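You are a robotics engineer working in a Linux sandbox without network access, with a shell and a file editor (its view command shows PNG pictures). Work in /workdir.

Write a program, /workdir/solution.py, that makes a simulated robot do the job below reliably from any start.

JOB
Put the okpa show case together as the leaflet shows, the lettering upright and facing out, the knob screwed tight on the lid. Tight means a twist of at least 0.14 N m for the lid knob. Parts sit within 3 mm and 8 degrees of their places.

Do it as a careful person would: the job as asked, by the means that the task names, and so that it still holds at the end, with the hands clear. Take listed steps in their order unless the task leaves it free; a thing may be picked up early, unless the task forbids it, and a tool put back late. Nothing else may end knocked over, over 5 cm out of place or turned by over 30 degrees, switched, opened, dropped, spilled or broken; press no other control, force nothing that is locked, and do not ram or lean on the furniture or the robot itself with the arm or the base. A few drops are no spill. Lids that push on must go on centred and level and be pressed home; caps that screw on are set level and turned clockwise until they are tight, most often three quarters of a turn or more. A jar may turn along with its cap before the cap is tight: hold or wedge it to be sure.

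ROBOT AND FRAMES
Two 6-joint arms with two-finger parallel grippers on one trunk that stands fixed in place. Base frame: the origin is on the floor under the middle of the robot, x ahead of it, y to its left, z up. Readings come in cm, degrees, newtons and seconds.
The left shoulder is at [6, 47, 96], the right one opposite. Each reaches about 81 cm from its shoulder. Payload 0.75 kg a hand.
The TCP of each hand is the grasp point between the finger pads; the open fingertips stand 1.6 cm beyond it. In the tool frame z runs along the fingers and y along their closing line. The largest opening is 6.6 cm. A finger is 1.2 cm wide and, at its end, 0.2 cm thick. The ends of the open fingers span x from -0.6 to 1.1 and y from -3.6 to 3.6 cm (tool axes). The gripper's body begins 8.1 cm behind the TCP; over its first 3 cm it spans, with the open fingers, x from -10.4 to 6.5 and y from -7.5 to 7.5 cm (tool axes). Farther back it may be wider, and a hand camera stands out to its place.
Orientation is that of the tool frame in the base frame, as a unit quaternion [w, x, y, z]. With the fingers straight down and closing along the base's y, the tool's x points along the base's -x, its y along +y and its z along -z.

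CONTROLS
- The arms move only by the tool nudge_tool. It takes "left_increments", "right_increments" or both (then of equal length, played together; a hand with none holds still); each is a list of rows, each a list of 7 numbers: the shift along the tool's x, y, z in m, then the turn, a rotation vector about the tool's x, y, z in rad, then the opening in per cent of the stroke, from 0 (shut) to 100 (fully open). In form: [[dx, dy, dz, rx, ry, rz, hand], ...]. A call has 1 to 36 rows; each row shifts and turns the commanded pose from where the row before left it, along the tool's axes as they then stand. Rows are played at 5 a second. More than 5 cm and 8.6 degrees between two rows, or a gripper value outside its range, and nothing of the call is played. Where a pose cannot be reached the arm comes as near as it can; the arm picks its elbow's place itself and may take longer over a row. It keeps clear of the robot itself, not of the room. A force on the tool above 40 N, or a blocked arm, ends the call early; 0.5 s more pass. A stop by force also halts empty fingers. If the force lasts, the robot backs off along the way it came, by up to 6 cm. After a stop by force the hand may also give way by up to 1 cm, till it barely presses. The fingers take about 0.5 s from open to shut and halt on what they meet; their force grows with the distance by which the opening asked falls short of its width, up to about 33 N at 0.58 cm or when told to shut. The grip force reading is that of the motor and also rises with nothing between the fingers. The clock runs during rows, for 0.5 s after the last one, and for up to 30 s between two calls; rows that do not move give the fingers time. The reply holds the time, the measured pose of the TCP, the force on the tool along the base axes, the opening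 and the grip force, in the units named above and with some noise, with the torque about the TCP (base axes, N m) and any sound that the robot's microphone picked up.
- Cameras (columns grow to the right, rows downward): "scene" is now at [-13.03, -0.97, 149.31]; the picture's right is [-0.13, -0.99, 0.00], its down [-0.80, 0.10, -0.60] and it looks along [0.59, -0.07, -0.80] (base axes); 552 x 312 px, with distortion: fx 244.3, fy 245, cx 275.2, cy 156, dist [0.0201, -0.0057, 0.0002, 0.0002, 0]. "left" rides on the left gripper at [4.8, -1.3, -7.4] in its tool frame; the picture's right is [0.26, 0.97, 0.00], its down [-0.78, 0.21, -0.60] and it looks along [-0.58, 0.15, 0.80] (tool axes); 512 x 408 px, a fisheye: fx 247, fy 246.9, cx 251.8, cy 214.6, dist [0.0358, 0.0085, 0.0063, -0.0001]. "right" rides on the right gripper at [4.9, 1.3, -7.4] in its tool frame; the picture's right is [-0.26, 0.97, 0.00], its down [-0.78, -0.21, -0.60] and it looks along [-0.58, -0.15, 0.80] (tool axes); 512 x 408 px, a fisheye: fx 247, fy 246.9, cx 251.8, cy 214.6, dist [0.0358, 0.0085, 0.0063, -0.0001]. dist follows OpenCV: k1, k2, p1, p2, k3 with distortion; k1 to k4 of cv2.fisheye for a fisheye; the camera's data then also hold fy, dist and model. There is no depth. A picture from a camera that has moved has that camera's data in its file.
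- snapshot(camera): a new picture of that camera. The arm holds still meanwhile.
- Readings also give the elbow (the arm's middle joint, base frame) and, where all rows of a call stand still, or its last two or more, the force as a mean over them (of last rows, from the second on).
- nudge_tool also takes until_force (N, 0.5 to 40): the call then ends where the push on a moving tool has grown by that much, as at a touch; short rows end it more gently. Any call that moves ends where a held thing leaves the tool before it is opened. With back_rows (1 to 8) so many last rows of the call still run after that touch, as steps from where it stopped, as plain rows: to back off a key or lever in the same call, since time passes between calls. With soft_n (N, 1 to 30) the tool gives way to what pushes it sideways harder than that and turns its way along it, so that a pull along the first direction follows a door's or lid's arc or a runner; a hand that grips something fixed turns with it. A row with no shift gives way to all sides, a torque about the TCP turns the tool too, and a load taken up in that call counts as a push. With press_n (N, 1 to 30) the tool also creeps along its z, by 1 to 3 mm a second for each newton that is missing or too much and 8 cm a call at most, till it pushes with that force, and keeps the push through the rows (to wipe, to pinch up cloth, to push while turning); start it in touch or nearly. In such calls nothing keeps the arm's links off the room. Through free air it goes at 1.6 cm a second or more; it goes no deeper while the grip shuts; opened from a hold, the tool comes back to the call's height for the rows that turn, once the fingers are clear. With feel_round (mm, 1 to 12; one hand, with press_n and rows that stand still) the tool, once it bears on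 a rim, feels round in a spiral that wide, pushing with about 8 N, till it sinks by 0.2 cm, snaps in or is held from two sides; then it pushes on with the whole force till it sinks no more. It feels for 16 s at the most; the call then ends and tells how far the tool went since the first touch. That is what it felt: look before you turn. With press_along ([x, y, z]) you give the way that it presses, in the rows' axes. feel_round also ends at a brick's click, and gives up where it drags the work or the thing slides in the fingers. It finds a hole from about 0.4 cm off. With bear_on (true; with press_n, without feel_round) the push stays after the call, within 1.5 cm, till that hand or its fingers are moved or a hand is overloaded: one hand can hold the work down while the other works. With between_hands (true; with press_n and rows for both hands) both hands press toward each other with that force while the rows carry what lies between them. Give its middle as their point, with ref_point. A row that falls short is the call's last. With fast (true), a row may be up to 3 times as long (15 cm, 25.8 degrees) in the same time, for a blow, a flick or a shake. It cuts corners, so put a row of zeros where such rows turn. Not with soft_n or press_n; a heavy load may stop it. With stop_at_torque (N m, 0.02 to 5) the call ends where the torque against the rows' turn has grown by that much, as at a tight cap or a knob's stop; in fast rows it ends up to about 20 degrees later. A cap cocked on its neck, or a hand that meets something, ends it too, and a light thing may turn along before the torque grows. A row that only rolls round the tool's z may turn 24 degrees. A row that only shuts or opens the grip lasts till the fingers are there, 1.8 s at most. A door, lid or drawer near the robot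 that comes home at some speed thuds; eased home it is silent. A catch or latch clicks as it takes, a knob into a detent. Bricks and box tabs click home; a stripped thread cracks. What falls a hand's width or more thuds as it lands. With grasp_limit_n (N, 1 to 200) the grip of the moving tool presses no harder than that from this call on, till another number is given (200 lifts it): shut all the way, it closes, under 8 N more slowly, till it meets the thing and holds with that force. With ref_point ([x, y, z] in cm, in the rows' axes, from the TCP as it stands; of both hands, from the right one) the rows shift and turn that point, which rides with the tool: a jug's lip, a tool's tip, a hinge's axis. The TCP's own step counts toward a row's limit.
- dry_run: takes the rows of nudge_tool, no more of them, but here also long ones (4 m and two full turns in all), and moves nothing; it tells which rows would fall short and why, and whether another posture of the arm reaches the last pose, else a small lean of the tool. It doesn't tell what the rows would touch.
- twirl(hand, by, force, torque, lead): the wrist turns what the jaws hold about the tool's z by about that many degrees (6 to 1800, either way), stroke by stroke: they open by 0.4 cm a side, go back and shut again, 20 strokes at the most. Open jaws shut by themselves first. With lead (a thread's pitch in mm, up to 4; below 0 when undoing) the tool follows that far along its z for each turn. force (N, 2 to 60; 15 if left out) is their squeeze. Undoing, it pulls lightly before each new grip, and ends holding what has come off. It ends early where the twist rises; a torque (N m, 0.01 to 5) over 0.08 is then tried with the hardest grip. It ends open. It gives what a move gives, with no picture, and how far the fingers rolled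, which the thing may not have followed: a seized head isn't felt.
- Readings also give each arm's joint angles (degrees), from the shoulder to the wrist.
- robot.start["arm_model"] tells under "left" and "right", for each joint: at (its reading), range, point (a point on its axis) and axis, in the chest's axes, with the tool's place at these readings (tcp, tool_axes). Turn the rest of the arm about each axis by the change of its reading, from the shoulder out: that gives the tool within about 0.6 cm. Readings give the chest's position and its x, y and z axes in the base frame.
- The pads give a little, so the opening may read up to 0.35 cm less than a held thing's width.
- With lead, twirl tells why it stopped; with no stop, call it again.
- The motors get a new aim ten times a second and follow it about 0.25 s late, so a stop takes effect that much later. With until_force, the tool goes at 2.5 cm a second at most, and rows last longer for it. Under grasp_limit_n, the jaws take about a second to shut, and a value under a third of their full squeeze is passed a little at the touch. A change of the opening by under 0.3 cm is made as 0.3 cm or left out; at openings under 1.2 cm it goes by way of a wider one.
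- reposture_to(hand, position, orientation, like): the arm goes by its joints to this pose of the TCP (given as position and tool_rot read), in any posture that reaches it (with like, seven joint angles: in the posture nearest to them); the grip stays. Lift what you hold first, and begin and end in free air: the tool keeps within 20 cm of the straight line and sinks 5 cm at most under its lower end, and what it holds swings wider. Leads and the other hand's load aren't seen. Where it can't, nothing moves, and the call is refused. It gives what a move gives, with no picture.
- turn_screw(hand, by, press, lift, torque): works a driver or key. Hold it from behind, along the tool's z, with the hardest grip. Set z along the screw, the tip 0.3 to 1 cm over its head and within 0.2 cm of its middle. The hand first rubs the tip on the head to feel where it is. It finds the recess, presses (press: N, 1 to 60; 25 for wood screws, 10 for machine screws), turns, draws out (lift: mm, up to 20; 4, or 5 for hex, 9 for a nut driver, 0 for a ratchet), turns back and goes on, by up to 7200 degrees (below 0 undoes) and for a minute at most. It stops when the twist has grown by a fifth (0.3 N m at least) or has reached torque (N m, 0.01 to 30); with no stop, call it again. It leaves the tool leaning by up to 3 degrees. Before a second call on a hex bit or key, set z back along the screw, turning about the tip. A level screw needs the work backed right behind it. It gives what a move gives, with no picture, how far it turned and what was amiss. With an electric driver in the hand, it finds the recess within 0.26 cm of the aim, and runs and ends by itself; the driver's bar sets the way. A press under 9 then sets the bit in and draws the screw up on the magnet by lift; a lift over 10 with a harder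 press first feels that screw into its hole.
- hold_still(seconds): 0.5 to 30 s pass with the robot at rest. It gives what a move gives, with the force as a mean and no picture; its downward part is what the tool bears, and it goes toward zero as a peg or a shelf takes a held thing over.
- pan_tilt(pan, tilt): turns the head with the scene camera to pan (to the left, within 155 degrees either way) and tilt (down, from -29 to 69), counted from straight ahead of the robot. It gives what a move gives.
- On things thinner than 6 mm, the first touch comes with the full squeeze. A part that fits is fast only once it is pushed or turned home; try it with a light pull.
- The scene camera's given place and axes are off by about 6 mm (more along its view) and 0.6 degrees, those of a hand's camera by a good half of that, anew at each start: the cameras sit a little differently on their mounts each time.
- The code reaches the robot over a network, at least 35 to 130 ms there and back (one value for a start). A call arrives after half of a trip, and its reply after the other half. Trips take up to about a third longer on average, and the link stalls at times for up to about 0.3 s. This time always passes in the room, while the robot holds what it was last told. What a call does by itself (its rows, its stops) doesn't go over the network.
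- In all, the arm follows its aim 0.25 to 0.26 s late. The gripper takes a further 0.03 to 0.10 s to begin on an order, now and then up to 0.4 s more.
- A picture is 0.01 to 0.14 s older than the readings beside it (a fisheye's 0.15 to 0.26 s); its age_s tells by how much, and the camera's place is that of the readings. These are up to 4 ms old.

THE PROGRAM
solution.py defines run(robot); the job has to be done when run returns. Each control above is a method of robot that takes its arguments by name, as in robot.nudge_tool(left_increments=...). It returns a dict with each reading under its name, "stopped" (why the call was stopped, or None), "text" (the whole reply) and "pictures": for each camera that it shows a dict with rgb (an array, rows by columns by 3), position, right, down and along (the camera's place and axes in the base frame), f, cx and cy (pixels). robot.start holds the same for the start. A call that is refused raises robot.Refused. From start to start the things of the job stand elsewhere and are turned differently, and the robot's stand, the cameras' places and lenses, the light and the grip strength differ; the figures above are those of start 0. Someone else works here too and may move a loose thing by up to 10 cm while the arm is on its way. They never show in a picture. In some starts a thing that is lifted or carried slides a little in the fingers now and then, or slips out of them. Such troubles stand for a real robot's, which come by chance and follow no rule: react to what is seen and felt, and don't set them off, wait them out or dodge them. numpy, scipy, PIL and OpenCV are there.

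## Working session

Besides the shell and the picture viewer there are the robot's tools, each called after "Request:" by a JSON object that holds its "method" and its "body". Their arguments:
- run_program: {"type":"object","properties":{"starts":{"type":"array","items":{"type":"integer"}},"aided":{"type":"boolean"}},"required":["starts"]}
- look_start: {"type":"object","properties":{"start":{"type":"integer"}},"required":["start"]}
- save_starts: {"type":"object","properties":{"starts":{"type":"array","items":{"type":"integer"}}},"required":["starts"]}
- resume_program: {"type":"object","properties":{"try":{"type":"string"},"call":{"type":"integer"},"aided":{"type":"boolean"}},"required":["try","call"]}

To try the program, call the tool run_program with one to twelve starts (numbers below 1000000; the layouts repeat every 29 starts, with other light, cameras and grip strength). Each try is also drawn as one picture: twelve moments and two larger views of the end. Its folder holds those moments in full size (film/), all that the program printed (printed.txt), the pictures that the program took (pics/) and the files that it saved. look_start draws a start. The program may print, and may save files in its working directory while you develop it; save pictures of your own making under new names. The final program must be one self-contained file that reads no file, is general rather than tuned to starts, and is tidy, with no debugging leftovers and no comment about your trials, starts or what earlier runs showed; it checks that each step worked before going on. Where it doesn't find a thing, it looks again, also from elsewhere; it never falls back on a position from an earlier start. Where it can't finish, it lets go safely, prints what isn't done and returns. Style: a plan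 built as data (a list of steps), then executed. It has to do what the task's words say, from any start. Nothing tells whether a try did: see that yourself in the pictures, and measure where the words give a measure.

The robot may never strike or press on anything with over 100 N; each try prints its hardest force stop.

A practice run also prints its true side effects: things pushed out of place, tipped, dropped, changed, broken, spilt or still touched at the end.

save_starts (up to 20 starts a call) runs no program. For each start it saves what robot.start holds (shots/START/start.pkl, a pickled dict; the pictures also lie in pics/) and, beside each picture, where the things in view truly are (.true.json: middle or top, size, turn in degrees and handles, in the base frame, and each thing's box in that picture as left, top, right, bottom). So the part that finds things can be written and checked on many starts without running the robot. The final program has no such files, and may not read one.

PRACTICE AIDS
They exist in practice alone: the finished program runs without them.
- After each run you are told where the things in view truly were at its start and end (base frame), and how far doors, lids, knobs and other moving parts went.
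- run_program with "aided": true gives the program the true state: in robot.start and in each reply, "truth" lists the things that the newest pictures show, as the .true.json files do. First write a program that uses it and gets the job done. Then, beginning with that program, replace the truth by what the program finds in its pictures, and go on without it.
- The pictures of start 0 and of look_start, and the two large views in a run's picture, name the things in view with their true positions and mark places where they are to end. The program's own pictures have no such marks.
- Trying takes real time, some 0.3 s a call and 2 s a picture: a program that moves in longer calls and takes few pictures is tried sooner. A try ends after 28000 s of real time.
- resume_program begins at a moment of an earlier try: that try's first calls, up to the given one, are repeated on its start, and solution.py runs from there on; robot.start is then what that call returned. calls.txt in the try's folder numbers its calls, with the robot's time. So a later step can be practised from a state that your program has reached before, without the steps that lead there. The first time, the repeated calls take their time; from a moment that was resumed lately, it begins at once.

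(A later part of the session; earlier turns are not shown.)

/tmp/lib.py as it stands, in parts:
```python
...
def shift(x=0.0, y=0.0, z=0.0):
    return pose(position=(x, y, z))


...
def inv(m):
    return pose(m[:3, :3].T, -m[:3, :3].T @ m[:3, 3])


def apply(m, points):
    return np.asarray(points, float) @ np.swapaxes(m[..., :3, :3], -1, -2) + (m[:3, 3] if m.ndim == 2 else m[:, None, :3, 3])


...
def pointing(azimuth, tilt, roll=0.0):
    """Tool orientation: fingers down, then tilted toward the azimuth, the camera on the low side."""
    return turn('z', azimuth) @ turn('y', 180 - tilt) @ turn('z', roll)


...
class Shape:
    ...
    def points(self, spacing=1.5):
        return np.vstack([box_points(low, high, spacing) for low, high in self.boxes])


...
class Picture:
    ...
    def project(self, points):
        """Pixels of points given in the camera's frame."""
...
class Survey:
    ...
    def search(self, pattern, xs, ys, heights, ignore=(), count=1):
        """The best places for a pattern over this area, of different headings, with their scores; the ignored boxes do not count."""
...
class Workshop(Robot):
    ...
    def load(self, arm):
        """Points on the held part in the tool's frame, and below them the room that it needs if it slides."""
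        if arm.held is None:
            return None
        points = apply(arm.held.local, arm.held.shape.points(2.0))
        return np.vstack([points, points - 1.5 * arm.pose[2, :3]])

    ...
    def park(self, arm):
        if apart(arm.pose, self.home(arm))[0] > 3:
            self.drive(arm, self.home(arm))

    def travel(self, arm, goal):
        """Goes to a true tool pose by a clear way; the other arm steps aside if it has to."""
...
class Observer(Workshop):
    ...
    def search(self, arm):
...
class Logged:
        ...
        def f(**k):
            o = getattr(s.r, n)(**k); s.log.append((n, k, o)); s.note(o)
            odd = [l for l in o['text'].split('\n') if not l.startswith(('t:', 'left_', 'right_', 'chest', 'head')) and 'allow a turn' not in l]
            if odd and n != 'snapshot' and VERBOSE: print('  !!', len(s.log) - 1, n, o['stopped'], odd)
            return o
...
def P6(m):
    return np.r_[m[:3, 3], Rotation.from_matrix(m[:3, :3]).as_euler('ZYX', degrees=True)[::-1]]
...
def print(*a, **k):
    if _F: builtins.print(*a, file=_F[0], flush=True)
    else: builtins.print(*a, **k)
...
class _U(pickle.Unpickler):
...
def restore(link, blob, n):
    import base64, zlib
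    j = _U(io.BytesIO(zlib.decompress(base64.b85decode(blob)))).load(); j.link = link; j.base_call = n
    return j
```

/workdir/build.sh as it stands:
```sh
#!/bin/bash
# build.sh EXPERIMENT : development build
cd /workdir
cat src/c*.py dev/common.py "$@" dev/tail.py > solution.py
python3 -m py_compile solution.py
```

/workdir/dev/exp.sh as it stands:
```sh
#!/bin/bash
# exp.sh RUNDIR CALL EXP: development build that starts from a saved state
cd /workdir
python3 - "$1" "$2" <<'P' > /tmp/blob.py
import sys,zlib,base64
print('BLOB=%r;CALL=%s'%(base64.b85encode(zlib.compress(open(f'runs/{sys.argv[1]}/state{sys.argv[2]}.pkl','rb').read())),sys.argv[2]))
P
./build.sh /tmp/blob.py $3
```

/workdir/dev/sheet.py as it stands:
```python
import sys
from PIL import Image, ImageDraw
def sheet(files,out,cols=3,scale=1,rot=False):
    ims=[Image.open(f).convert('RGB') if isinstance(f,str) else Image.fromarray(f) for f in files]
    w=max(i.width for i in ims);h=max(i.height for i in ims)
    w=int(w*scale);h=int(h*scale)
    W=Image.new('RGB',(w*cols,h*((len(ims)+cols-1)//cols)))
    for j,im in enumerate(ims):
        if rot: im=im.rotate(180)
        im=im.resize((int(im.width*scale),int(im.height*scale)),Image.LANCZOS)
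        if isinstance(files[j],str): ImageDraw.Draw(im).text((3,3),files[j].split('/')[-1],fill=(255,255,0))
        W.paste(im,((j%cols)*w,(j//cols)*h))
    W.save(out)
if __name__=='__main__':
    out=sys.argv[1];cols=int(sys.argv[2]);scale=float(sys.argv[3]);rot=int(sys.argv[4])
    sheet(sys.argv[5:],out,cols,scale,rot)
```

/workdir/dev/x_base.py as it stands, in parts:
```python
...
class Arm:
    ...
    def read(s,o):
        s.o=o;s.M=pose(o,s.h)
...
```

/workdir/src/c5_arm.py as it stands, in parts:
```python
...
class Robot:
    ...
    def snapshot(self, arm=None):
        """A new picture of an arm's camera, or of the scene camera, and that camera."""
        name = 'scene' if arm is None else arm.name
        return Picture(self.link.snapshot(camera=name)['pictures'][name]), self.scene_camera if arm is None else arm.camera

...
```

```bash
cd /workdir; grep -v "wide\|  see" runs/033*/dev.txt | cut -c1-170 | head -14; grep -v "wide\|  see" runs/032_start87/dev.txt | awk '/DONE.*post 3/{f=1} /DONE.*post 4/{f=0} f' | cut -c1-200 | head -30;  grep -v "wide\|  see" runs/032_start88/dev.txt | awk '/DONE.*top frame/{f=1} /DONE.*lid in/{f=0} f' | cut -c1-200 | head -30
```

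```text
plain pane    cost 5.5 seat [0. 8.] | r tilt 40 at [ 4.5  0.  10.4] c1.1 => l tilt 20^ at [-1.5  0.   9.6] c0.0 via [  37.    9. -120.]
  at grasp [-0.01  0.05 -0.04 -0.15  0.03  0.11] [0.15 0.12 0.14 0.46 0.12 0.52]
  in hand moved [-0.   -0.    0.02 -0.    0.01  0.  ] [0.19 0.03 0.21 0.7  1.66 0.58] 0.21
  in hand moved [-0.   -0.   -0.01  0.    0.01 -0.  ] [0.21 0.03 0.25 0.86 2.24 0.65] 0.21
  at grasp [-0.17  0.01  0.07  0.18  0.07 -0.03] [0.16 0.12 0.08 0.4  0.27 0.72]
  in hand moved [-0.01 -0.    0.04  0.   -0.03 -0.  ] [0.13 0.03 0.17 0.7  1.68 0.58] 0.21
  in hand moved [-0.08  0.   -0.   -0.27  0.12 -0.36] [0.07 0.04 0.06 0.37 0.29 0.53] 0.21
  in hand moved [ 0.    0.   -0.1  -0.41  0.36  0.16] [0.09 0.04 0.1  0.35 0.38 0.46] 0.21
   line [-0.16 -0.05 13.99 -0.07  0.32 -0.03]
   line [ 0.01  0.02 13.87  0.05 -0.05 -0.22]
  felt [-0.02  0.03 12.57 -0.02 -0.01  0.14] -0.93 [0.7 0.1 1.1]
  in hand moved [-0.04  0.   -0.    0.08 -0.25  0.  ] [0.11 0.04 0.1  0.51 0.39 0.48] 0.21
  dip [ 0.15  0.06 12.6  -0.11 -0.3   0.28] 0.15 -0.84 [0.7 0.1 1.1]
  felt [ 0.16  0.   11.68 -0.06 -0.29  0.04] -1.76 [ 0.9 -0.4 -0.5]
DONE 155 stand post 3 in the plinth cpu 61
  truth [{'name': 'corner post', 'centre': [47.2, 15.4, 82.3], 'yaw': 178.0, 'tilt': 0, 'foot_top_z': [74.6, 90.1]}] [ 47.11  15.92  74.55  -0.    -0.02 178.57]
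post          cost 0.1 seat [11.5  8. ] | l tilt 10 at [ 0.   0.  10.5] c0.0 c0.0 d0
  at grasp [ 0.03  0.1  -0.03  0.31 -0.14 -0.09] [0.11 0.19 0.12 0.16 0.25 0.51]
  in hand moved [-0.37  0.03 -1.93  0.17  0.47 -0.14] [0.05 0.02 0.09 0.08 0.1  0.32] 1.94
stand post 4 in the plinth: the post has shifted in the fingers
TROUBLE 166 ['fit', 'carry_out', 'take_up', 'fetch', 'as_planned']
post          cost 0.0 seat [11.5  8. ] | l tilt 10 at [ 0.1  0.  12.5] c0.0 c0.0 d0
  !! 168 nudge_tool stopped in row 7 (left hand): the held thing left the tool; the commanded pose is now the measured one ['stopped in row 7 (left hand): the held thing left the tool; the commanded p
stand post 4 in the plinth: the arm stopped on its way: stopped in row 7 (left hand): the held thing left the tool; the commanded pose is now the measured one
TROUBLE 168 ['fit', 'carry_out', 'bring', 'travel', 'drive', 'follow']
  trace [58.34 28.04  2.67 20.4 ] 0.85 [57.34 27.04  2.69 27.  ] 0.81 [56.34 26.04  0.89 54.  ] 0.80 [55.34 26.04  2.67 45.  ] 0.78 [56.34 27.04  2.69 36.  ] 0.75 [56.34 26.04  0.89 63.  ] 0.68 [61.34
  trace [52.34 20.74  0.89 41.4 ] 0.48 [52.34 21.04  0.89 36.  ] 0.46 [56.34 25.04  0.89 54.  ] 0.46 [56.34 26.04  0.89 63.  ] 0.46 [53.34 21.04  0.89 27.  ] 0.43 [56.34 22.04  2.67  9.  ] 0.42 [57.34
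  trace
  pinned 28.3 [53.94 23.75  8.59] [ 0.01 -0.01  1.  ] [ 3. -1.] [([54.0, 23.2, 82.6], -9.0, 0)]
post          cost 0.0 seat [11.5  8. ] | l tilt 0 at [ 0.   0.  10.5] c0.0 c0.0 d0
  grooves [ 4. -1.]
stand post 4 in the plinth: the post is not placed as it seemed
TROUBLE 179 ['fit', 'carry_out', 'take_up', 'fetch', 'grab', 'approach']
post          cost 0.0 seat [11.5  8. ] | l tilt 0 at [ 0.   0.  10.5] c0.0 c0.0 d0
  grooves [1. 5.]
  grooves [1. 6.]
  at grasp [-0.15  0.02  0.1  -0.08  0.25 -0.14] [0.26 0.12 0.09 0.24 0.21 0.69]
  grooves [1. 7.]
  in hand moved [ 0.03  0.02 -0.02  0.18 -0.05  0.07] [0.04 0.01 0.07 0.06 0.09 0.25] 1.94
  grooves [1. 8.]
  grooves [2. 8.]
  in hand moved [ 0.01 -0.01  0.01  0.01 -0.01 -0.  ] [0.03 0.01 0.07 0.06 0.07 0.33] 1.94
  grooves [2. 9.]
  grooves [3. 9.]
DONE 378 set the top frame on the posts cpu 113
  truth [{'name': 'top frame', 'centre': [36.8, -6.6, 90.2], 'yaw': 1.0, 'tilt': 0, 'foot_top_z': [89.3, 91.1]}] [  36.53   -6.91   89.18    0.01    0.02 -179.51]
lid           cost 0.0 seat [0. 0.] | r tilt 0 at [0.2 0.  3.1] c0.0 c0.0 d0
  at grasp [ 0.04  0.06  0.1  -0.19 -0.36 -0.2 ] [0.08 0.07 0.06 0.16 0.1  0.36]
  !! 388 nudge_tool stopped in row 10 (right hand): the held thing left the tool; the commanded pose is now the measured one ['stopped in row 10 (right hand): the held thing left the tool; the command
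lay the lid in the frame: the arm stopped on its way: stopped in row 10 (right hand): the held thing left the tool; the commanded pose is now the measured one
TROUBLE 388 ['fit', 'carry_out', 'take_up', 'fetch', 'glide', 'follow']
lid           cost 0.0 seat [0. 0.] | r tilt 0 at [0.2 0.1 3.1] c0.0 c0.0 d0
  at grasp [0.   0.   0.02 0.05 0.16 0.14] [0.06 0.06 0.06 0.18 0.1  0.35]
  in hand moved [0.06 0.01 0.06 0.04 0.06 0.21] [0.02 0.01 0.05 0.14 0.09 0.32] 2.52
  in hand moved [ 0.01  0.01 -0.02 -0.1   0.03 -0.04] [0.02 0.01 0.05 0.1  0.07 0.29] 2.52
  in hand moved [ 0.    0.   -0.01 -0.04 -0.01 -0.11] [0.02 0.01 0.05 0.08 0.07 0.25] 2.52
   line [-0.1  -0.01  1.36 -0.33 -0.   -0.22]
   line [-0.02  0.08  1.16  0.13 -0.27 -0.13]
  felt [-0.14 -0.2  -0.07 -0.11  0.37 -0.08] -0.69 [0.3 0.8 9.6]
  in hand moved [ 0.05 -0.    0.03  0.31  0.23 -0.19] [0.09 0.02 0.13 0.72 0.48 0.38] 2.52
  dip [-0.1  -0.13 -0.04  0.29  0.17 -0.41] 0.20 -0.68 [0.3 0.8 9.6]
  down -0.7 [-0.09 -0.16 -0.03 -0.46  0.64  0.08] [2.2 3.9 1.9]
  left 2 [-0.04 -0.07 -0.06 -0.56 -0.29 -0.02] [0.02 0.01 0.02 0.15 0.12 0.12]
```

```bash
cd /workdir && ./build.sh
```

```text
(no output)
```

Request:
{"method": "run_program", "body": {"starts": [89,90,91,92,93,94,95,96,97,98,99,100], "aided": true}}

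```text
start 89: the program ran to its end; ended at 1022 s after 559 calls; force stops 0; side effects: none; picture: runs/034_start89/film.png
truly, at the start (base frame, cm): show case plinth middle [37.9, 4.2, 75.3], turned 85.0 degrees; corner post middle [56.8, 45.1, 82.6], turned 91.0 degrees; corner post middle [56.9, 39.1, 82.6], turned -89.0 degrees; corner post middle [57.1, 33.1, 82.6], turned -179.0 degrees; corner post middle [57.2, 27.1, 82.6], turned 1.0 degrees; top frame middle [39.0, 34.1, 75.8], turned -89.0 degrees; lettered pane middle [46.1, -25.5, 81.2], turned -90.0 degrees; short pane middle [49.8, -25.5, 81.2], turned -90.0 degrees; short pane middle [53.5, -25.5, 81.2], turned -90.0 degrees; long plain pane middle [57.2, -25.5, 81.2], turned -90.0 degrees; show case lid middle [34.7, -25.5, 76.8], turned -90.0 degrees; lid knob middle [52.9, 31.9, 76.1], turned -90.0 degrees; pane board middle [42.5, -25.5, 75.5], turned -90.0 degrees; yellow t-shirt middle [60.0, 64.4, 77.5], its own corners (two of the hem, then the upper outer ends) [[59.5, 56.3, 74.2], [57.7, 63.9, 74.1], [69.8, 66.0, 74.1], [52.7, 58.3, 74.3]], the middle of its top edge [65.3, 73.6, 74.2], 17% lying open
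truly, at the end (base frame, cm): show case plinth middle [33.4, 3.7, 75.3], turned 89.0 degrees; corner post middle [25.2, -7.7, 82.3], turned -1.0 degrees; corner post middle [25.5, 15.3, 82.3], turned -91.0 degrees; top frame middle [33.4, 3.6, 90.2], turned 89.0 degrees; lettered pane middle [25.4, 3.8, 82.9], turned -91.0 degrees; short pane middle [33.2, -7.8, 82.9], turned -1.0 degrees; show case lid middle [33.4, 3.6, 92.3], turned -91.0 degrees; lid knob middle [33.4, 3.6, 94.3], turned 145.0 degrees; post board middle [44.5, 34.3, 75.3], turned -89.0 degrees; pane board middle [42.5, -25.5, 75.5], turned -90.0 degrees
314 slide in the plain lon - the plain pane is wedged between the posts

start 90: the program ran to its end; ended at 955 s after 532 calls; force stops 0; side effects: none; picture: runs/034_start90/film.png
truly, at the start (base frame, cm): show case plinth middle [45.9, -9.6, 75.3], turned -176.0 degrees; corner post middle [55.2, 31.2, 82.6], turned 95.0 degrees; corner post middle [55.8, 25.3, 82.6], turned -85.0 degrees; corner post middle [56.4, 19.3, 82.6], turned -175.0 degrees; corner post middle [56.9, 13.3, 82.6], turned 5.0 degrees; top frame middle [38.3, 19.1, 75.8], turned -85.0 degrees; lettered pane middle [46.2, -37.4, 81.2], turned -94.0 degrees; short pane middle [49.9, -37.7, 81.2], turned -94.0 degrees; short pane middle [53.6, -37.9, 81.2], turned -94.0 degrees; long plain pane middle [57.3, -38.2, 81.2], turned -94.0 degrees; show case lid middle [34.8, -36.5, 76.8], turned -94.0 degrees; lid knob middle [50.8, 32.5, 76.1], turned 2.0 degrees; post board middle [43.8, 19.6, 75.3], turned -85.0 degrees; pane board middle [42.6, -37.1, 75.5], turned -94.0 degrees
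truly, at the end (base frame, cm): show case plinth middle [36.8, -7.5, 75.3], turned 179.0 degrees; corner post middle [25.1, -15.4, 82.3], turned -1.0 degrees; corner post middle [25.4, 0.6, 82.3], turned -91.0 degrees; top frame middle [36.8, -7.5, 90.2], turned -1.0 degrees; lettered pane middle [36.7, -15.5, 82.9], turned -1.0 degrees; short pane middle [25.2, -7.3, 82.9], turned 89.0 degrees; show case lid middle [36.9, -7.5, 92.3], turned 179.0 degrees; lid knob middle [36.9, -7.5, 94.3], turned -72.0 degrees; pane board middle [42.6, -37.1, 75.5], turned -94.0 degrees; post board middle [43.8, 19.6, 75.3], turned -85.0 degrees; yellow t-shirt middle [60.0, 49.4, 77.5], its own corners (two of the hem, then the upper outer ends) [[59.5, 41.3, 74.2], [57.7, 48.9, 74.1], [69.8, 51.0, 74.1], [52.7, 43.3, 74.3]], the middle of its top edge [65.3, 58.6, 74.2], 17% lying open

start 91: the program ran to its end; ended at 969 s after 561 calls; force stops 0; side effects: none; picture: runs/034_start91/film.png
truly, at the start (base frame, cm): show case plinth middle [48.7, 7.0, 75.3], turned -105.0 degrees; corner post middle [59.1, 49.7, 82.6], turned 86.0 degrees; corner post middle [58.7, 43.7, 82.6], turned -94.0 degrees; corner post middle [58.3, 37.8, 82.6], turned 176.0 degrees; corner post middle [58.0, 31.8, 82.6], turned -4.0 degrees; top frame middle [40.5, 40.4, 75.8], turned -94.0 degrees; lettered pane middle [51.9, -26.2, 81.2], turned -86.0 degrees; short pane middle [55.6, -25.9, 81.2], turned -86.0 degrees; short pane middle [59.3, -25.7, 81.2], turned -86.0 degrees; long plain pane middle [62.9, -25.4, 81.2], turned -86.0 degrees; show case lid middle [41.0, -23.7, 76.8], turned 86.0 degrees; lid knob middle [40.4, 39.9, 76.1], turned 86.0 degrees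; pane board middle [48.3, -26.5, 75.5], turned -86.0 degrees; yellow t-shirt middle [65.0, 69.4, 77.5], its own corners (two of the hem, then the upper outer ends) [[64.5, 61.4, 74.2], [62.7, 68.9, 74.1], [74.8, 71.1, 74.1], [57.7, 63.4, 74.3]], the middle of its top edge [70.2, 78.6, 74.2], 17% lying open
truly, at the end (base frame, cm): show case plinth middle [38.8, 6.9, 75.3], turned -89.0 degrees; corner post middle [31.0, -4.8, 82.3], turned 1.0 degrees; corner post middle [30.6, 18.2, 82.3], turned -89.0 degrees; top frame middle [38.8, 6.8, 90.2], turned 91.0 degrees; lettered pane middle [30.8, 6.7, 82.9], turned -89.0 degrees; short pane middle [39.0, -4.6, 82.9], turned -179.0 degrees; show case lid middle [38.8, 6.8, 92.3], turned -89.0 degrees; lid knob middle [38.8, 6.8, 94.3], turned 59.0 degrees; post board middle [46.0, 40.0, 75.3], turned -94.0 degrees; pane board middle [48.3, -26.5, 75.5], turned -86.0 degrees
197 slide in short pane 1 - the short pane has shifted in the fingers

start 92: the program ran to its end; ended at 1032 s after 570 calls; force stops 0; side effects: none; picture: runs/034_start92/film.png
truly, at the start (base frame, cm): show case plinth middle [44.5, -0.8, 75.3], turned -16.0 degrees; corner post middle [58.2, 40.8, 82.6], turned 90.0 degrees; corner post middle [58.2, 34.8, 82.6], turned -90.0 degrees; corner post middle [58.3, 28.8, 82.6], turned -180.0 degrees; corner post middle [58.3, 22.8, 82.6], turned 0.0 degrees; top frame middle [40.3, 30.1, 75.8], turned -90.0 degrees; lettered pane middle [51.5, -30.3, 81.2], turned -92.0 degrees; short pane middle [55.2, -30.4, 81.2], turned -92.0 degrees; short pane middle [58.9, -30.5, 81.2], turned -92.0 degrees; long plain pane middle [62.6, -30.6, 81.2], turned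 -92.0 degrees; show case lid middle [38.5, -35.1, 76.8], turned 98.0 degrees; lid knob middle [40.3, 29.6, 76.1], turned 90.0 degrees; yellow t-shirt middle [65.0, 59.4, 77.5], its own corners (two of the hem, then the upper outer ends) [[64.5, 51.3, 74.2], [62.7, 58.9, 74.1], [74.8, 61.0, 74.1], [57.7, 53.3, 74.3]], the middle of its top edge [70.3, 68.6, 74.2], 17% lying open
truly, at the end (base frame, cm): show case plinth middle [41.1, 4.7, 75.3], turned -4.0 degrees; corner post middle [29.1, -2.5, 82.3], turned -4.0 degrees; corner post middle [30.1, 13.4, 82.3], turned -93.0 degrees; top frame middle [41.1, 4.7, 90.2], turned -4.0 degrees; lettered pane middle [40.6, -3.3, 82.9], turned -4.0 degrees; short pane middle [29.6, 5.5, 82.9], turned -94.0 degrees; show case lid middle [41.1, 4.7, 92.3], turned 176.0 degrees; lid knob middle [41.1, 4.7, 94.3], turned 85.0 degrees; post board middle [45.7, 30.2, 75.3], turned -90.0 degrees; pane board middle [47.9, -30.1, 75.5], turned -92.0 degrees
30 draw the plinth within - the plinth did not follow the fingers

start 93: the program ran to its end; ended at 1016 s after 544 calls; force stops 0; side effects: none; picture: runs/034_start93/film.png
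truly, at the start (base frame, cm): show case plinth middle [55.2, -4.4, 75.3], turned -92.0 degrees; corner post middle [61.8, 39.2, 82.6], turned 91.0 degrees; corner post middle [61.9, 33.2, 82.6], turned -89.0 degrees; corner post middle [62.0, 27.2, 82.6], turned -179.0 degrees; corner post middle [62.2, 21.2, 82.6], turned 1.0 degrees; top frame middle [44.0, 28.3, 75.8], turned -89.0 degrees; lettered pane middle [51.1, -35.5, 81.2], turned -90.0 degrees; short pane middle [54.8, -35.5, 81.2], turned -90.0 degrees; short pane middle [58.5, -35.5, 81.2], turned -90.0 degrees; long plain pane middle [62.2, -35.5, 81.2], turned -90.0 degrees; show case lid middle [39.3, -42.5, 76.8], turned -102.0 degrees; lid knob middle [44.0, 27.8, 76.1], turned 91.0 degrees; pane board middle [47.5, -35.5, 75.5], turned -90.0 degrees; yellow t-shirt middle [65.0, 54.4, 77.5], its own corners (two of the hem, then the upper outer ends) [[64.5, 46.3, 74.2], [62.7, 53.9, 74.1], [74.8, 56.0, 74.1], [57.7, 48.3, 74.3]], the middle of its top edge [70.3, 63.6, 74.2], 17% lying open
truly, at the end (base frame, cm): show case plinth middle [38.3, -7.2, 75.3], turned -93.0 degrees; corner post middle [29.7, -18.3, 82.3], turned -3.0 degrees; corner post middle [30.9, 4.7, 82.3], turned -93.0 degrees; top frame middle [38.3, -7.2, 90.2], turned 87.0 degrees; lettered pane middle [30.3, -6.7, 82.9], turned -93.0 degrees; short pane middle [37.6, -18.7, 82.9], turned -3.0 degrees; show case lid middle [38.3, -7.2, 92.3], turned -93.0 degrees; lid knob middle [38.3, -7.2, 94.3], turned 108.0 degrees; pane board middle [47.5, -35.5, 75.5], turned -90.0 degrees; post board middle [49.5, 28.4, 75.3], turned -89.0 degrees

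start 94: the program ran to its end; ended at 1003 s after 537 calls; force stops 0; side effects: none; picture: runs/034_start94/film.png
truly, at the start (base frame, cm): show case plinth middle [51.7, 2.3, 75.3], turned 178.0 degrees; corner post middle [59.0, 42.6, 82.6], turned 98.0 degrees; corner post middle [59.8, 36.6, 82.6], turned -82.0 degrees; corner post middle [60.6, 30.7, 82.6], turned -172.0 degrees; corner post middle [61.4, 24.7, 82.6], turned 8.0 degrees; top frame middle [42.5, 29.7, 75.8], turned -82.0 degrees; lettered pane middle [50.6, -31.1, 81.2], turned -89.0 degrees; short pane middle [54.3, -31.1, 81.2], turned -89.0 degrees; short pane middle [58.0, -31.0, 81.2], turned -89.0 degrees; long plain pane middle [61.7, -31.0, 81.2], turned -89.0 degrees; show case lid middle [40.5, -33.4, 76.8], turned 96.0 degrees; lid knob middle [42.6, 29.2, 76.1], turned 98.0 degrees; pane board middle [47.1, -31.2, 75.5], turned -89.0 degrees; yellow t-shirt middle [65.0, 59.4, 77.5], its own corners (two of the hem, then the upper outer ends) [[64.5, 51.3, 74.2], [62.7, 58.9, 74.1], [74.8, 61.0, 74.1], [57.7, 53.3, 74.3]], the middle of its top edge [70.3, 68.6, 74.2], 17% lying open
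truly, at the end (base frame, cm): show case plinth middle [42.1, -5.2, 75.3], turned 178.0 degrees; corner post middle [30.9, 3.3, 82.3], turned -92.0 degrees; corner post middle [53.3, -13.6, 82.3], turned 88.0 degrees; corner post middle [30.3, -12.7, 82.3], turned -2.0 degrees; top frame middle [42.1, -5.1, 90.2], turned -3.0 degrees; lettered pane middle [41.7, -13.1, 82.9], turned -2.0 degrees; short pane middle [30.6, -4.7, 82.9], turned -92.0 degrees; show case lid middle [42.1, -5.1, 92.3], turned 177.0 degrees; lid knob middle [42.1, -5.1, 94.3], turned 21.0 degrees; pane board middle [47.1, -31.2, 75.5], turned -89.0 degrees; post board middle [48.0, 30.5, 75.3], turned -82.0 degrees
175 stand post 4 in the pl - the post has shifted in the fingers
179 stand post 4 in the pl - the post has shifted in the fingers

start 95: the program ran to its end; ended at 935 s after 512 calls; force stops 0; side effects: none; picture: runs/034_start95/film.png
truly, at the start (base frame, cm): show case plinth middle [49.1, -4.5, 75.3], turned 180.0 degrees; corner post middle [61.0, 36.7, 82.6], turned 88.0 degrees; corner post middle [60.7, 30.7, 82.6], turned -92.0 degrees; corner post middle [60.5, 24.7, 82.6], turned 178.0 degrees; corner post middle [60.2, 18.7, 82.6], turned -2.0 degrees; top frame middle [42.3, 30.1, 75.8], turned -105.0 degrees; lettered pane middle [50.7, -36.3, 81.2], turned -93.0 degrees; short pane middle [54.4, -36.5, 81.2], turned -93.0 degrees; short pane middle [58.1, -36.7, 81.2], turned -93.0 degrees; long plain pane middle [61.8, -36.9, 81.2], turned -93.0 degrees; show case lid middle [39.3, -35.7, 76.8], turned -93.0 degrees; lid knob middle [64.5, 12.6, 75.8], turned -129.0 degrees; pane board middle [47.1, -36.1, 75.5], turned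 -93.0 degrees; yellow t-shirt middle [65.0, 54.4, 77.5], its own corners (two of the hem, then the upper outer ends) [[64.5, 46.3, 74.2], [62.7, 53.9, 74.1], [74.8, 56.0, 74.1], [57.7, 48.3, 74.3]], the middle of its top edge [70.3, 63.6, 74.2], 17% lying open
truly, at the end (base frame, cm): show case plinth middle [41.4, -8.8, 75.3], turned 180.0 degrees; corner post middle [29.8, -16.7, 82.3], turned 0.0 degrees; corner post middle [29.9, -0.7, 82.3], turned -91.0 degrees; corner post middle [52.9, -0.8, 82.3], turned 180.0 degrees; corner post middle [52.8, -16.9, 82.3], turned 89.0 degrees; top frame middle [41.4, -8.7, 90.2], turned -1.0 degrees; lettered pane middle [41.3, -16.8, 82.9], turned -1.0 degrees; short pane middle [29.8, -8.6, 82.9], turned -91.0 degrees; long plain pane middle [41.5, -0.7, 82.9], turned 179.0 degrees; show case lid middle [41.4, -8.7, 92.3], turned 0.0 degrees; lid knob middle [41.4, -8.7, 94.3], turned -170.0 degrees; pane board middle [47.1, -36.1, 75.5], turned -93.0 degrees; post board middle [48.0, 26.7, 75.3], turned -92.0 degrees

start 96: the program ran to its end; ended at 1003 s after 586 calls; force stops 0; side effects: none; picture: runs/034_start96/film.png
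truly, at the start (base frame, cm): show case plinth middle [46.5, 7.9, 75.3], turned 174.0 degrees; corner post middle [55.3, 50.0, 82.6], turned 90.0 degrees; corner post middle [55.3, 44.0, 82.6], turned -90.0 degrees; corner post middle [55.3, 38.0, 82.6], turned 180.0 degrees; corner post middle [55.3, 32.0, 82.6], turned 0.0 degrees; top frame middle [37.3, 39.6, 75.8], turned -90.0 degrees; lettered pane middle [46.8, -20.5, 81.2], turned -88.0 degrees; short pane middle [50.5, -20.4, 81.2], turned -88.0 degrees; short pane middle [54.2, -20.3, 81.2], turned -88.0 degrees; long plain pane middle [57.9, -20.2, 81.2], turned -88.0 degrees; show case lid middle [35.4, -20.9, 76.8], turned -88.0 degrees; lid knob middle [50.8, 49.3, 76.1], turned 14.0 degrees; pane board middle [43.2, -20.7, 75.5], turned -88.0 degrees; yellow t-shirt middle [60.0, 69.4, 77.5], its own corners (two of the hem, then the upper outer ends) [[59.5, 61.3, 74.2], [57.7, 68.9, 74.1], [69.8, 71.0, 74.1], [52.7, 63.3, 74.3]], the middle of its top edge [65.3, 78.6, 74.2], 17% lying open
truly, at the end (base frame, cm): show case plinth middle [38.5, 7.3, 75.3], turned -165.0 degrees; corner post middle [29.4, -3.3, 82.3], turned 14.0 degrees; corner post middle [25.3, 12.2, 82.3], turned -76.0 degrees; top frame middle [38.5, 7.3, 90.2], turned 14.0 degrees; lettered pane middle [40.5, -0.4, 82.9], turned 14.0 degrees; short pane middle [27.3, 4.5, 82.9], turned -76.0 degrees; long plain pane middle [36.5, 15.1, 82.9], turned -166.0 degrees; show case lid middle [38.5, 7.3, 92.3], turned -166.0 degrees; lid knob middle [38.5, 7.3, 94.3], turned -84.0 degrees; post board middle [42.8, 39.5, 75.3], turned -90.0 degrees; pane board middle [43.2, -20.7, 75.5], turned -88.0 degrees
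220 slide in short pane 1 - the short pane has shifted in the fingers

start 97: the program ran to its end; ended at 903 s after 517 calls; force stops 0; side effects: none; picture: runs/034_start97/film.png
truly, at the start (base frame, cm): show case plinth middle [42.5, 1.2, 75.3], turned -169.0 degrees; corner post middle [55.9, 43.5, 82.6], turned 92.0 degrees; corner post middle [56.1, 37.5, 82.6], turned -88.0 degrees; corner post middle [56.3, 31.5, 82.6], turned -178.0 degrees; corner post middle [56.5, 25.5, 82.6], turned 2.0 degrees; top frame middle [38.3, 32.4, 75.8], turned -88.0 degrees; lettered pane middle [47.0, -29.1, 81.2], turned -83.0 degrees; short pane middle [50.7, -28.7, 81.2], turned -83.0 degrees; short pane middle [54.3, -28.2, 81.2], turned -83.0 degrees; long plain pane middle [58.0, -27.8, 81.2], turned -83.0 degrees; show case lid middle [35.7, -30.4, 76.8], turned -83.0 degrees; lid knob middle [51.1, 40.1, 76.1], turned -96.0 degrees; pane board middle [43.4, -29.5, 75.5], turned -83.0 degrees; post board middle [43.8, 32.6, 75.3], turned -88.0 degrees
truly, at the end (base frame, cm): show case plinth middle [37.7, -4.1, 75.3], turned -174.0 degrees; corner post middle [27.0, -13.2, 82.3], turned 6.0 degrees; corner post middle [48.4, 5.0, 82.3], turned -175.0 degrees; corner post middle [25.4, 2.7, 82.3], turned -85.0 degrees; top frame middle [37.7, -4.1, 90.2], turned 6.0 degrees; lettered pane middle [38.5, -12.1, 82.9], turned 5.0 degrees; short pane middle [26.2, -5.2, 82.9], turned -85.0 degrees; long plain pane middle [36.9, 3.9, 82.9], turned -175.0 degrees; show case lid middle [37.7, -4.1, 92.3], turned 5.0 degrees; lid knob middle [37.7, -4.1, 94.3], turned 128.0 degrees; post board middle [43.8, 32.6, 75.3], turned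 -88.0 degrees; pane board middle [43.4, -29.5, 75.5], turned -83.0 degrees

start 98: the program ran to its end; ended at 895 s after 494 calls; force stops 0; side effects: none; picture: runs/034_start98/film.png
truly, at the start (base frame, cm): show case plinth middle [47.4, 4.0, 75.3], turned -89.0 degrees; corner post middle [58.5, 46.8, 82.6], turned 95.0 degrees; corner post middle [59.0, 40.8, 82.6], turned -85.0 degrees; corner post middle [59.5, 34.8, 82.6], turned -175.0 degrees; corner post middle [60.0, 28.8, 82.6], turned 5.0 degrees; top frame middle [41.4, 34.8, 75.8], turned -85.0 degrees; lettered pane middle [50.9, -26.2, 81.2], turned -90.0 degrees; short pane middle [54.6, -26.2, 81.2], turned -90.0 degrees; short pane middle [58.3, -26.2, 81.2], turned -90.0 degrees; long plain pane middle [62.0, -26.2, 81.2], turned -90.0 degrees; show case lid middle [39.5, -26.2, 76.8], turned -90.0 degrees; lid knob middle [41.4, 34.3, 76.1], turned 95.0 degrees; yellow t-shirt middle [65.0, 64.4, 77.5], its own corners (two of the hem, then the upper outer ends) [[64.5, 56.3, 74.2], [62.7, 63.9, 74.1], [74.8, 66.0, 74.1], [57.7, 58.3, 74.3]], the middle of its top edge [70.3, 73.6, 74.2], 17% lying open; pane board middle [47.3, -26.2, 75.5], turned -90.0 degrees
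truly, at the end (base frame, cm): show case plinth middle [38.4, 5.7, 75.3], turned -88.0 degrees; corner post middle [30.7, -6.1, 82.3], turned 1.0 degrees; corner post middle [30.0, 16.9, 82.3], turned -89.0 degrees; top frame middle [38.4, 5.7, 90.2], turned 91.0 degrees; lettered pane middle [30.4, 5.5, 82.9], turned -89.0 degrees; short pane middle [38.7, -5.8, 82.9], turned 1.0 degrees; show case lid middle [38.4, 5.7, 92.3], turned -89.0 degrees; lid knob middle [38.4, 5.7, 94.3], turned 82.0 degrees; post board middle [46.9, 35.2, 75.3], turned -85.0 degrees; pane board middle [47.3, -26.2, 75.5], turned -90.0 degrees

start 99: the program ran to its end; ended at 1028 s after 584 calls; force stops 0; side effects: none; picture: runs/034_start99/film.png
truly, at the start (base frame, cm): show case plinth middle [41.9, -12.6, 75.3], turned -98.0 degrees; corner post middle [54.9, 30.6, 82.6], turned 92.0 degrees; corner post middle [55.0, 24.6, 82.6], turned -88.0 degrees; corner post middle [55.2, 18.6, 82.6], turned -178.0 degrees; corner post middle [55.4, 12.6, 82.6], turned 2.0 degrees; top frame middle [37.2, 19.6, 75.8], turned -88.0 degrees; lettered pane middle [46.0, -44.5, 81.2], turned -94.0 degrees; short pane middle [49.7, -44.7, 81.2], turned -94.0 degrees; short pane middle [53.4, -44.9, 81.2], turned -94.0 degrees; long plain pane middle [57.1, -45.2, 81.2], turned -94.0 degrees; show case lid middle [34.6, -43.8, 76.8], turned -94.0 degrees; lid knob middle [58.6, 6.6, 76.1], turned 2.0 degrees; post board middle [42.7, 19.8, 75.3], turned -88.0 degrees; pane board middle [42.4, -44.2, 75.5], turned -94.0 degrees; show case leaflet middle [74.2, -1.6, 87.3], turned -87.0 degrees
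truly, at the end (base frame, cm): show case plinth middle [32.8, -9.3, 75.3], turned -92.0 degrees; corner post middle [24.4, -20.5, 82.3], turned -2.0 degrees; corner post middle [25.2, 2.5, 82.3], turned -92.0 degrees; top frame middle [32.9, -9.2, 90.2], turned -92.0 degrees; lettered pane middle [24.8, -9.1, 82.9], turned -92.0 degrees; short pane middle [32.5, -20.8, 82.9], turned -2.0 degrees; show case lid middle [32.9, -9.2, 92.3], turned 89.0 degrees; lid knob middle [32.9, -9.2, 94.3], turned -21.0 degrees; pane board middle [42.4, -44.2, 75.5], turned -94.0 degrees; post board middle [42.7, 19.8, 75.3], turned -88.0 degrees; yellow t-shirt middle [60.0, 49.4, 77.5], its own corners (two of the hem, then the upper outer ends) [[59.5, 41.3, 74.2], [57.7, 48.9, 74.1], [69.8, 51.0, 74.1], [52.7, 43.3, 74.3]], the middle of its top edge [65.3, 58.6, 74.2], 17% lying open
16 draw the plinth within - the plinth is not where it was
199 slide in short pane 1 - the short pane has shifted in the fingers

start 100: the program ran to its end; ended at 891 s after 503 calls; force stops 0; side effects: none; picture: runs/034_start100/film.png
truly, at the start (base frame, cm): show case plinth middle [47.4, 4.2, 75.3], turned 81.0 degrees; corner post middle [54.3, 46.0, 82.6], turned 90.0 degrees; corner post middle [54.4, 40.0, 82.6], turned -90.0 degrees; corner post middle [54.4, 34.0, 82.6], turned -180.0 degrees; corner post middle [54.4, 28.0, 82.6], turned 0.0 degrees; top frame middle [36.4, 35.4, 75.8], turned -90.0 degrees; lettered pane middle [46.7, -30.8, 81.2], turned -96.0 degrees; short pane middle [50.4, -31.2, 81.2], turned -96.0 degrees; short pane middle [54.1, -31.6, 81.2], turned -96.0 degrees; long plain pane middle [57.7, -31.9, 81.2], turned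 -96.0 degrees; show case lid middle [35.3, -29.7, 76.8], turned -96.0 degrees; lid knob middle [36.4, 34.9, 76.1], turned 90.0 degrees; pane board middle [43.1, -30.5, 75.5], turned -96.0 degrees
truly, at the end (base frame, cm): show case plinth middle [33.3, 4.0, 75.3], turned 90.0 degrees; corner post middle [25.4, 15.6, 82.3], turned -90.0 degrees; corner post middle [25.2, -7.5, 82.3], turned 0.0 degrees; top frame middle [33.3, 4.0, 90.2], turned 90.0 degrees; lettered pane middle [25.3, 4.1, 82.9], turned -91.0 degrees; short pane middle [33.2, -7.5, 82.9], turned -1.0 degrees; show case lid middle [33.3, 4.0, 92.3], turned -90.0 degrees; lid knob middle [33.3, 4.0, 94.3], turned -162.0 degrees; post board middle [41.9, 35.4, 75.3], turned -90.0 degrees; pane board middle [43.1, -30.5, 75.5], turned -96.0 degrees
```

```bash
cd /workdir && export OMP_NUM_THREADS=1 && cat > dev/verify.py <<'E'
"""verify.py RUN: last true place of each part, in the plinth's frame, after the frame went on"""
import sys,glob,pickle,numpy as np,re
for d in sorted(glob.glob(f'/workdir/runs/{int(sys.argv[1]):03d}_*')):
    log=pickle.load(open(d+'/log.pkl','rb'))['log'];txt=open(d+'/dev.txt').read()
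    m=re.search(r'DONE (\d+) slide in the lettered',txt)
    if not m: print(d[-8:],'unfinished');continue
    out={}
    for n,k,o in log[int(m[1])-6:]:
        T=[t for t in o.get('truth') or [] if 'size' in t];P=[t for t in T if 'plinth' in t['name']]
        if not P: continue
        a=np.radians(P[0]['yaw']);R=np.array([[np.cos(a),np.sin(a)],[-np.sin(a),np.cos(a)]])
        for t in T:
            if not re.search('post$|pane$|frame|lid',t['name']): continue
            p=R@(np.array(t['centre'][:2])-P[0]['centre'][:2]);s=np.round(p/[11.5,8])
            if np.abs(s).max()>1: continue
            z={'post':82.3,'pane':82.9,'frame':90.2,'lid':92.3,'knob':94.3}[t['name'].split()[-1]]
            y=(t['yaw']-P[0]['yaw'])
            if 'lettered' in t['name']: y=(y-(0 if s[1]<0 else 180)+180)%360-180
            elif 'post' in t['name']: y=(y-{(-1,-1):0,(1,-1):90,(1,1):180,(-1,1):270}.get(tuple(s),0)+180)%360-180
            else: y=(y+45)%90-45 if 'knob' not in t['name'] else 0
            out[t['name'].split()[-1],*s]=(np.linalg.norm(p-s*[11.5,8]),abs(t['centre'][2]-z),abs(y),t['tilt'])
    print(d[-8:],len(out),np.max(list(out.values()),0).round(2),re.findall(r'twist (\S+)',txt)[-1:],txt.strip().split('\n')[-1][:30])
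E
python3 dev/verify.py 34; python3 dev/verify.py 32; ls pics | head -30
```

```text
start100 12 [5.56 5.6  5.   5.  ] ['0.46'] The show case is together.
_start89 11 [0.11 0.   0.   0.  ] ['0.49'] The show case is together.
_start90 11 [0.12 0.   0.   0.  ] ['0.50'] The show case is together.
_start91 12 [ 3.87  9.1  15.   15.  ] ['0.41'] The show case is together.
_start92 11 [0.13 0.   1.   0.  ] ['0.65'] The show case is together.
_start93 11 [0.1 0.  0.  0. ] ['0.61'] The show case is together.
_start94 12 [ 3.96  4.6  30.    8.  ] ['0.45'] The show case is together.
_start95 11 [0.22 0.1  1.   0.  ] ['0.45'] The show case is together.
_start96 12 [4.22 4.3  7.   1.  ] ['0.45'] The show case is together.
_start97 11 [0.12 0.   1.   0.  ] ['0.42'] The show case is together.
_start98 11 [0.13 0.1  1.   0.  ] ['0.55'] The show case is together.
_start99 11 [0.14 0.1  1.   0.  ] ['0.46'] The show case is together.
_start76 11 [0.21 0.   0.   0.  ] ['0.45'] The show case is together.
_start77 11 [0.14 0.   1.   0.  ] ['0.43'] The show case is together.
_start78 11 [0.2 0.1 1.  0. ] ['0.56'] The show case is together.
_start79 12 [ 4.07  6.1  14.    1.  ] ['0.50'] The show case is together.
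_start80 11 [0.2 0.1 0.  0. ] ['0.42'] The show case is together.
_start81 12 [ 3.69  5.8  42.    2.  ] ['0.56'] The show case is together.
_start82 11 [0.14 0.   0.   0.  ] ['0.43'] The show case is together.
_start84 12 [6.1 4.6 1.  4. ] ['0.42'] The show case is together.
_start85 unfinished
_start86 12 [ 3.82  6.2  42.    3.  ] ['0.42'] The show case is together.
_start87 11 [0.2 0.  1.  0. ] ['0.48'] The show case is together.
_start88 11 [0.17 0.   1.   0.  ] ['0.45'] The show case is together.
a.png
b.png
c.png
s0.png
sheet0.png
sheet1.png
```

```bash
cd /workdir && export OMP_NUM_THREADS=1 && python3 - <<'E'
p='dev/verify.py';s=open(p).read()
s=s.replace("            if np.abs(s).max()>1: continue\n","            if re.search('frame|lid',t['name']): s*=0\n            if np.abs(s).max()>1: continue\n")
open(p,'w').write(s)
E
python3 dev/verify.py 34 | cut -c1-50; python3 dev/verify.py 32 | cut -c1-50;  python3 dev/lv.py runs/032_start85 1 2 295:250,30,512,330
```

```text
start100 11 [0.14 0.   1.   0.  ] ['0.46'] The sho
_start89 11 [0.11 0.   0.   0.  ] ['0.49'] The sho
_start90 11 [0.12 0.   0.   0.  ] ['0.50'] The sho
_start91 11 [0.14 0.   0.   0.  ] ['0.41'] The sho
_start92 11 [0.13 0.   1.   0.  ] ['0.65'] The sho
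_start93 11 [0.1 0.  0.  0. ] ['0.61'] The show ca
_start94 11 [0.12 0.   1.   0.  ] ['0.45'] The sho
_start95 11 [0.22 0.1  1.   0.  ] ['0.45'] The sho
_start96 11 [0.2 0.  1.  0. ] ['0.45'] The show ca
_start97 11 [0.12 0.   1.   0.  ] ['0.42'] The sho
_start98 11 [0.13 0.1  1.   0.  ] ['0.55'] The sho
_start99 11 [0.14 0.1  1.   0.  ] ['0.46'] The sho
_start76 11 [0.21 0.   0.   0.  ] ['0.45'] The sho
_start77 11 [0.14 0.   1.   0.  ] ['0.43'] The sho
_start78 11 [0.2 0.1 1.  0. ] ['0.56'] The show ca
_start79 11 [0.13 0.   1.   0.  ] ['0.50'] The sho
_start80 11 [0.2 0.1 0.  0. ] ['0.42'] The show ca
_start81 11 [0.22 0.   1.   0.  ] ['0.56'] The sho
_start82 11 [0.14 0.   0.   0.  ] ['0.43'] The sho
_start84 11 [0.14 0.   1.   0.  ] ['0.42'] The sho
_start85 unfinished
_start86 11 [0.22 0.   1.   0.  ] ['0.42'] The sho
_start87 11 [0.2 0.  1.  0. ] ['0.48'] The show ca
_start88 11 [0.17 0.   1.   0.  ] ['0.45'] The sho
```

```bash
cd /workdir && ls runs | head -5; ls runs/001*/pics runs/002*/pics | grep png | head -40 | tr '\n' ' '
```

```text
002_start1
004_start0
005_start0
006_start2
007_start0
000_left.png 000_right.png 000_scene.png ls: cannot access 'runs/001*/pics': No such file or directory
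```

```bash
cd /workdir && export OMP_NUM_THREADS=1 && cat > /tmp/a.py <<'E'
import pickle,glob,numpy as np
best=[]
for d in sorted(glob.glob('runs/034_*'))[:6]:
    log=pickle.load(open(d+'/log.pkl','rb'))['log']
    for i,(n,k,o) in enumerate(log):
        if n=='snapshot' and k['camera']!='scene':
            for t in o.get('truth') or []:
                if 'leaflet' in t['name'] and 'box' in t:
                    b=t['box']
                    if b[0]>5 and b[1]>5 and b[2]<505 and b[3]<400: best.append(((b[2]-b[0])*(b[3]-b[1]),d,i,b))
for b in sorted(best)[-8:]: print(b)
E
python3 /tmp/a.py; ls start0/pics; ls shots | head -3
```

```text
000_left.json
000_left.png
000_right.json
000_right.png
000_scene.json
000_scene.png
0
1
10
```

```bash
cd /workdir && export OMP_NUM_THREADS=1 && cat > /tmp/a.py <<'E'
exec(open('/workdir/dev/off.py').read())
best=[]
for d in sorted(glob.glob('runs/034_*'))[:8]:
    log=pickle.load(open(d+'/log.pkl','rb'))['log']
    n=max(int(f.split('state')[1][:-4]) for f in glob.glob(d+'/state*'))
    j=lib._U(open(f'{d}/state{n}.pkl','rb')).load();L=j.leaflet.pose
    pts=apply(L,j.leaflet.shape.points(50))
    for i,(nm,k,o) in enumerate(log):
        if nm=='snapshot' and k['camera']!='scene':
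            p=Picture(o['pictures'][k['camera']]);loc=apply(inv(p.given),pts)
            if loc[:,2].min()>0:
                u=p.project(loc)
                if u.min()>0 and u[:,0].max()<512 and u[:,1].max()<408: best.append((cv2.contourArea(cv2.convexHull(u.astype(np.float32))),d,i,u.min(0).astype(int),u.max(0).astype(int)))
best.sort(key=lambda b:-b[0])
for b in best[:14]: print(b)
E
python3 /tmp/a.py
```

```text
(66397.98896578723, 'runs/034_start95', 413, array([174,  71]), array([480, 405]))
(55763.179508094356, 'runs/034_start95', 415, array([ 37, 128]), array([358, 380]))
(48451.67548915002, 'runs/034_start94', 99, array([42, 82]), array([347, 326]))
(48344.50645433919, 'runs/034_start94', 105, array([43, 83]), array([348, 327]))
(48302.65597872675, 'runs/034_start94', 107, array([44, 84]), array([349, 328]))
(48266.42353117427, 'runs/034_start94', 101, array([43, 82]), array([347, 325]))
(48176.75482340221, 'runs/034_start94', 96, array([43, 84]), array([346, 326]))
(47964.662071064464, 'runs/034_start94', 103, array([44, 87]), array([347, 329]))
(46882.98287925066, 'runs/034_start94', 93, array([56, 74]), array([352, 314]))
(44902.802854316076, 'runs/034_start95', 130, array([108, 102]), array([405, 336]))
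(44809.00876091258, 'runs/034_start95', 133, array([109,  98]), array([406, 333]))
(44691.21154497666, 'runs/034_start95', 135, array([108, 101]), array([405, 336]))
(43810.79662648332, 'runs/034_start95', 127, array([117,  86]), array([408, 321]))
(38450.89085307327, 'runs/034_start94', 128, array([218,  98]), array([457, 334]))
```

```bash
cd /workdir && export OMP_NUM_THREADS=1 && python3 dev/lv.py runs/034_start94 1 2.6 99:30,70,360,340
```

```text
(no output)
```

View /workdir/pics/a.png

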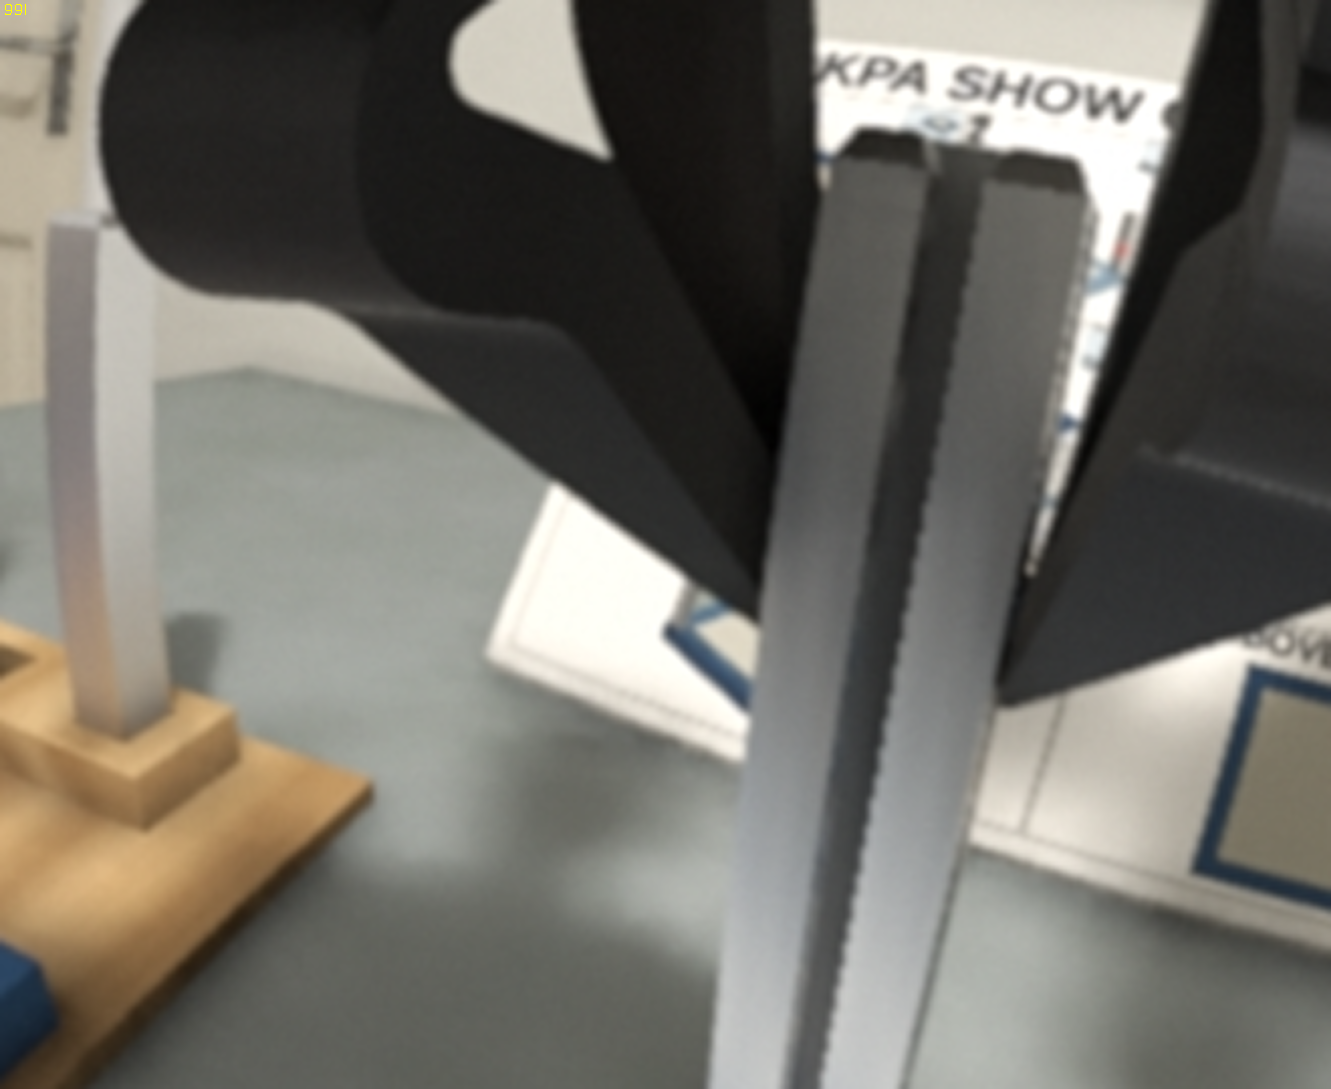

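```bash
cd /workdir && cat > dev/k9.py <<'E'
def main(link):
    job = restore(link, BLOB, CALL)
    for a in job.arms: job.park(a)
    pts = apply(job.leaflet.pose, job.leaflet.shape.points(50)); print(pts.mean(0), P6(job.leaflet.pose))
    c = pts.mean(0); arm = job.right
    for d, dz, tilt in ((17, 10, 88), (20, 16, 75)):
        try:
            job.travel(arm, shift(c[0] - d, c[1] - 2, c[2] + dz) @ pointing(10, tilt)); job.snapshot(arm); print(len(link.log) - 1)
        except Exception as e: print(repr(e))
E
dev/exp.sh 032_start85 290 dev/k9.py
```

```text
(no output)
```

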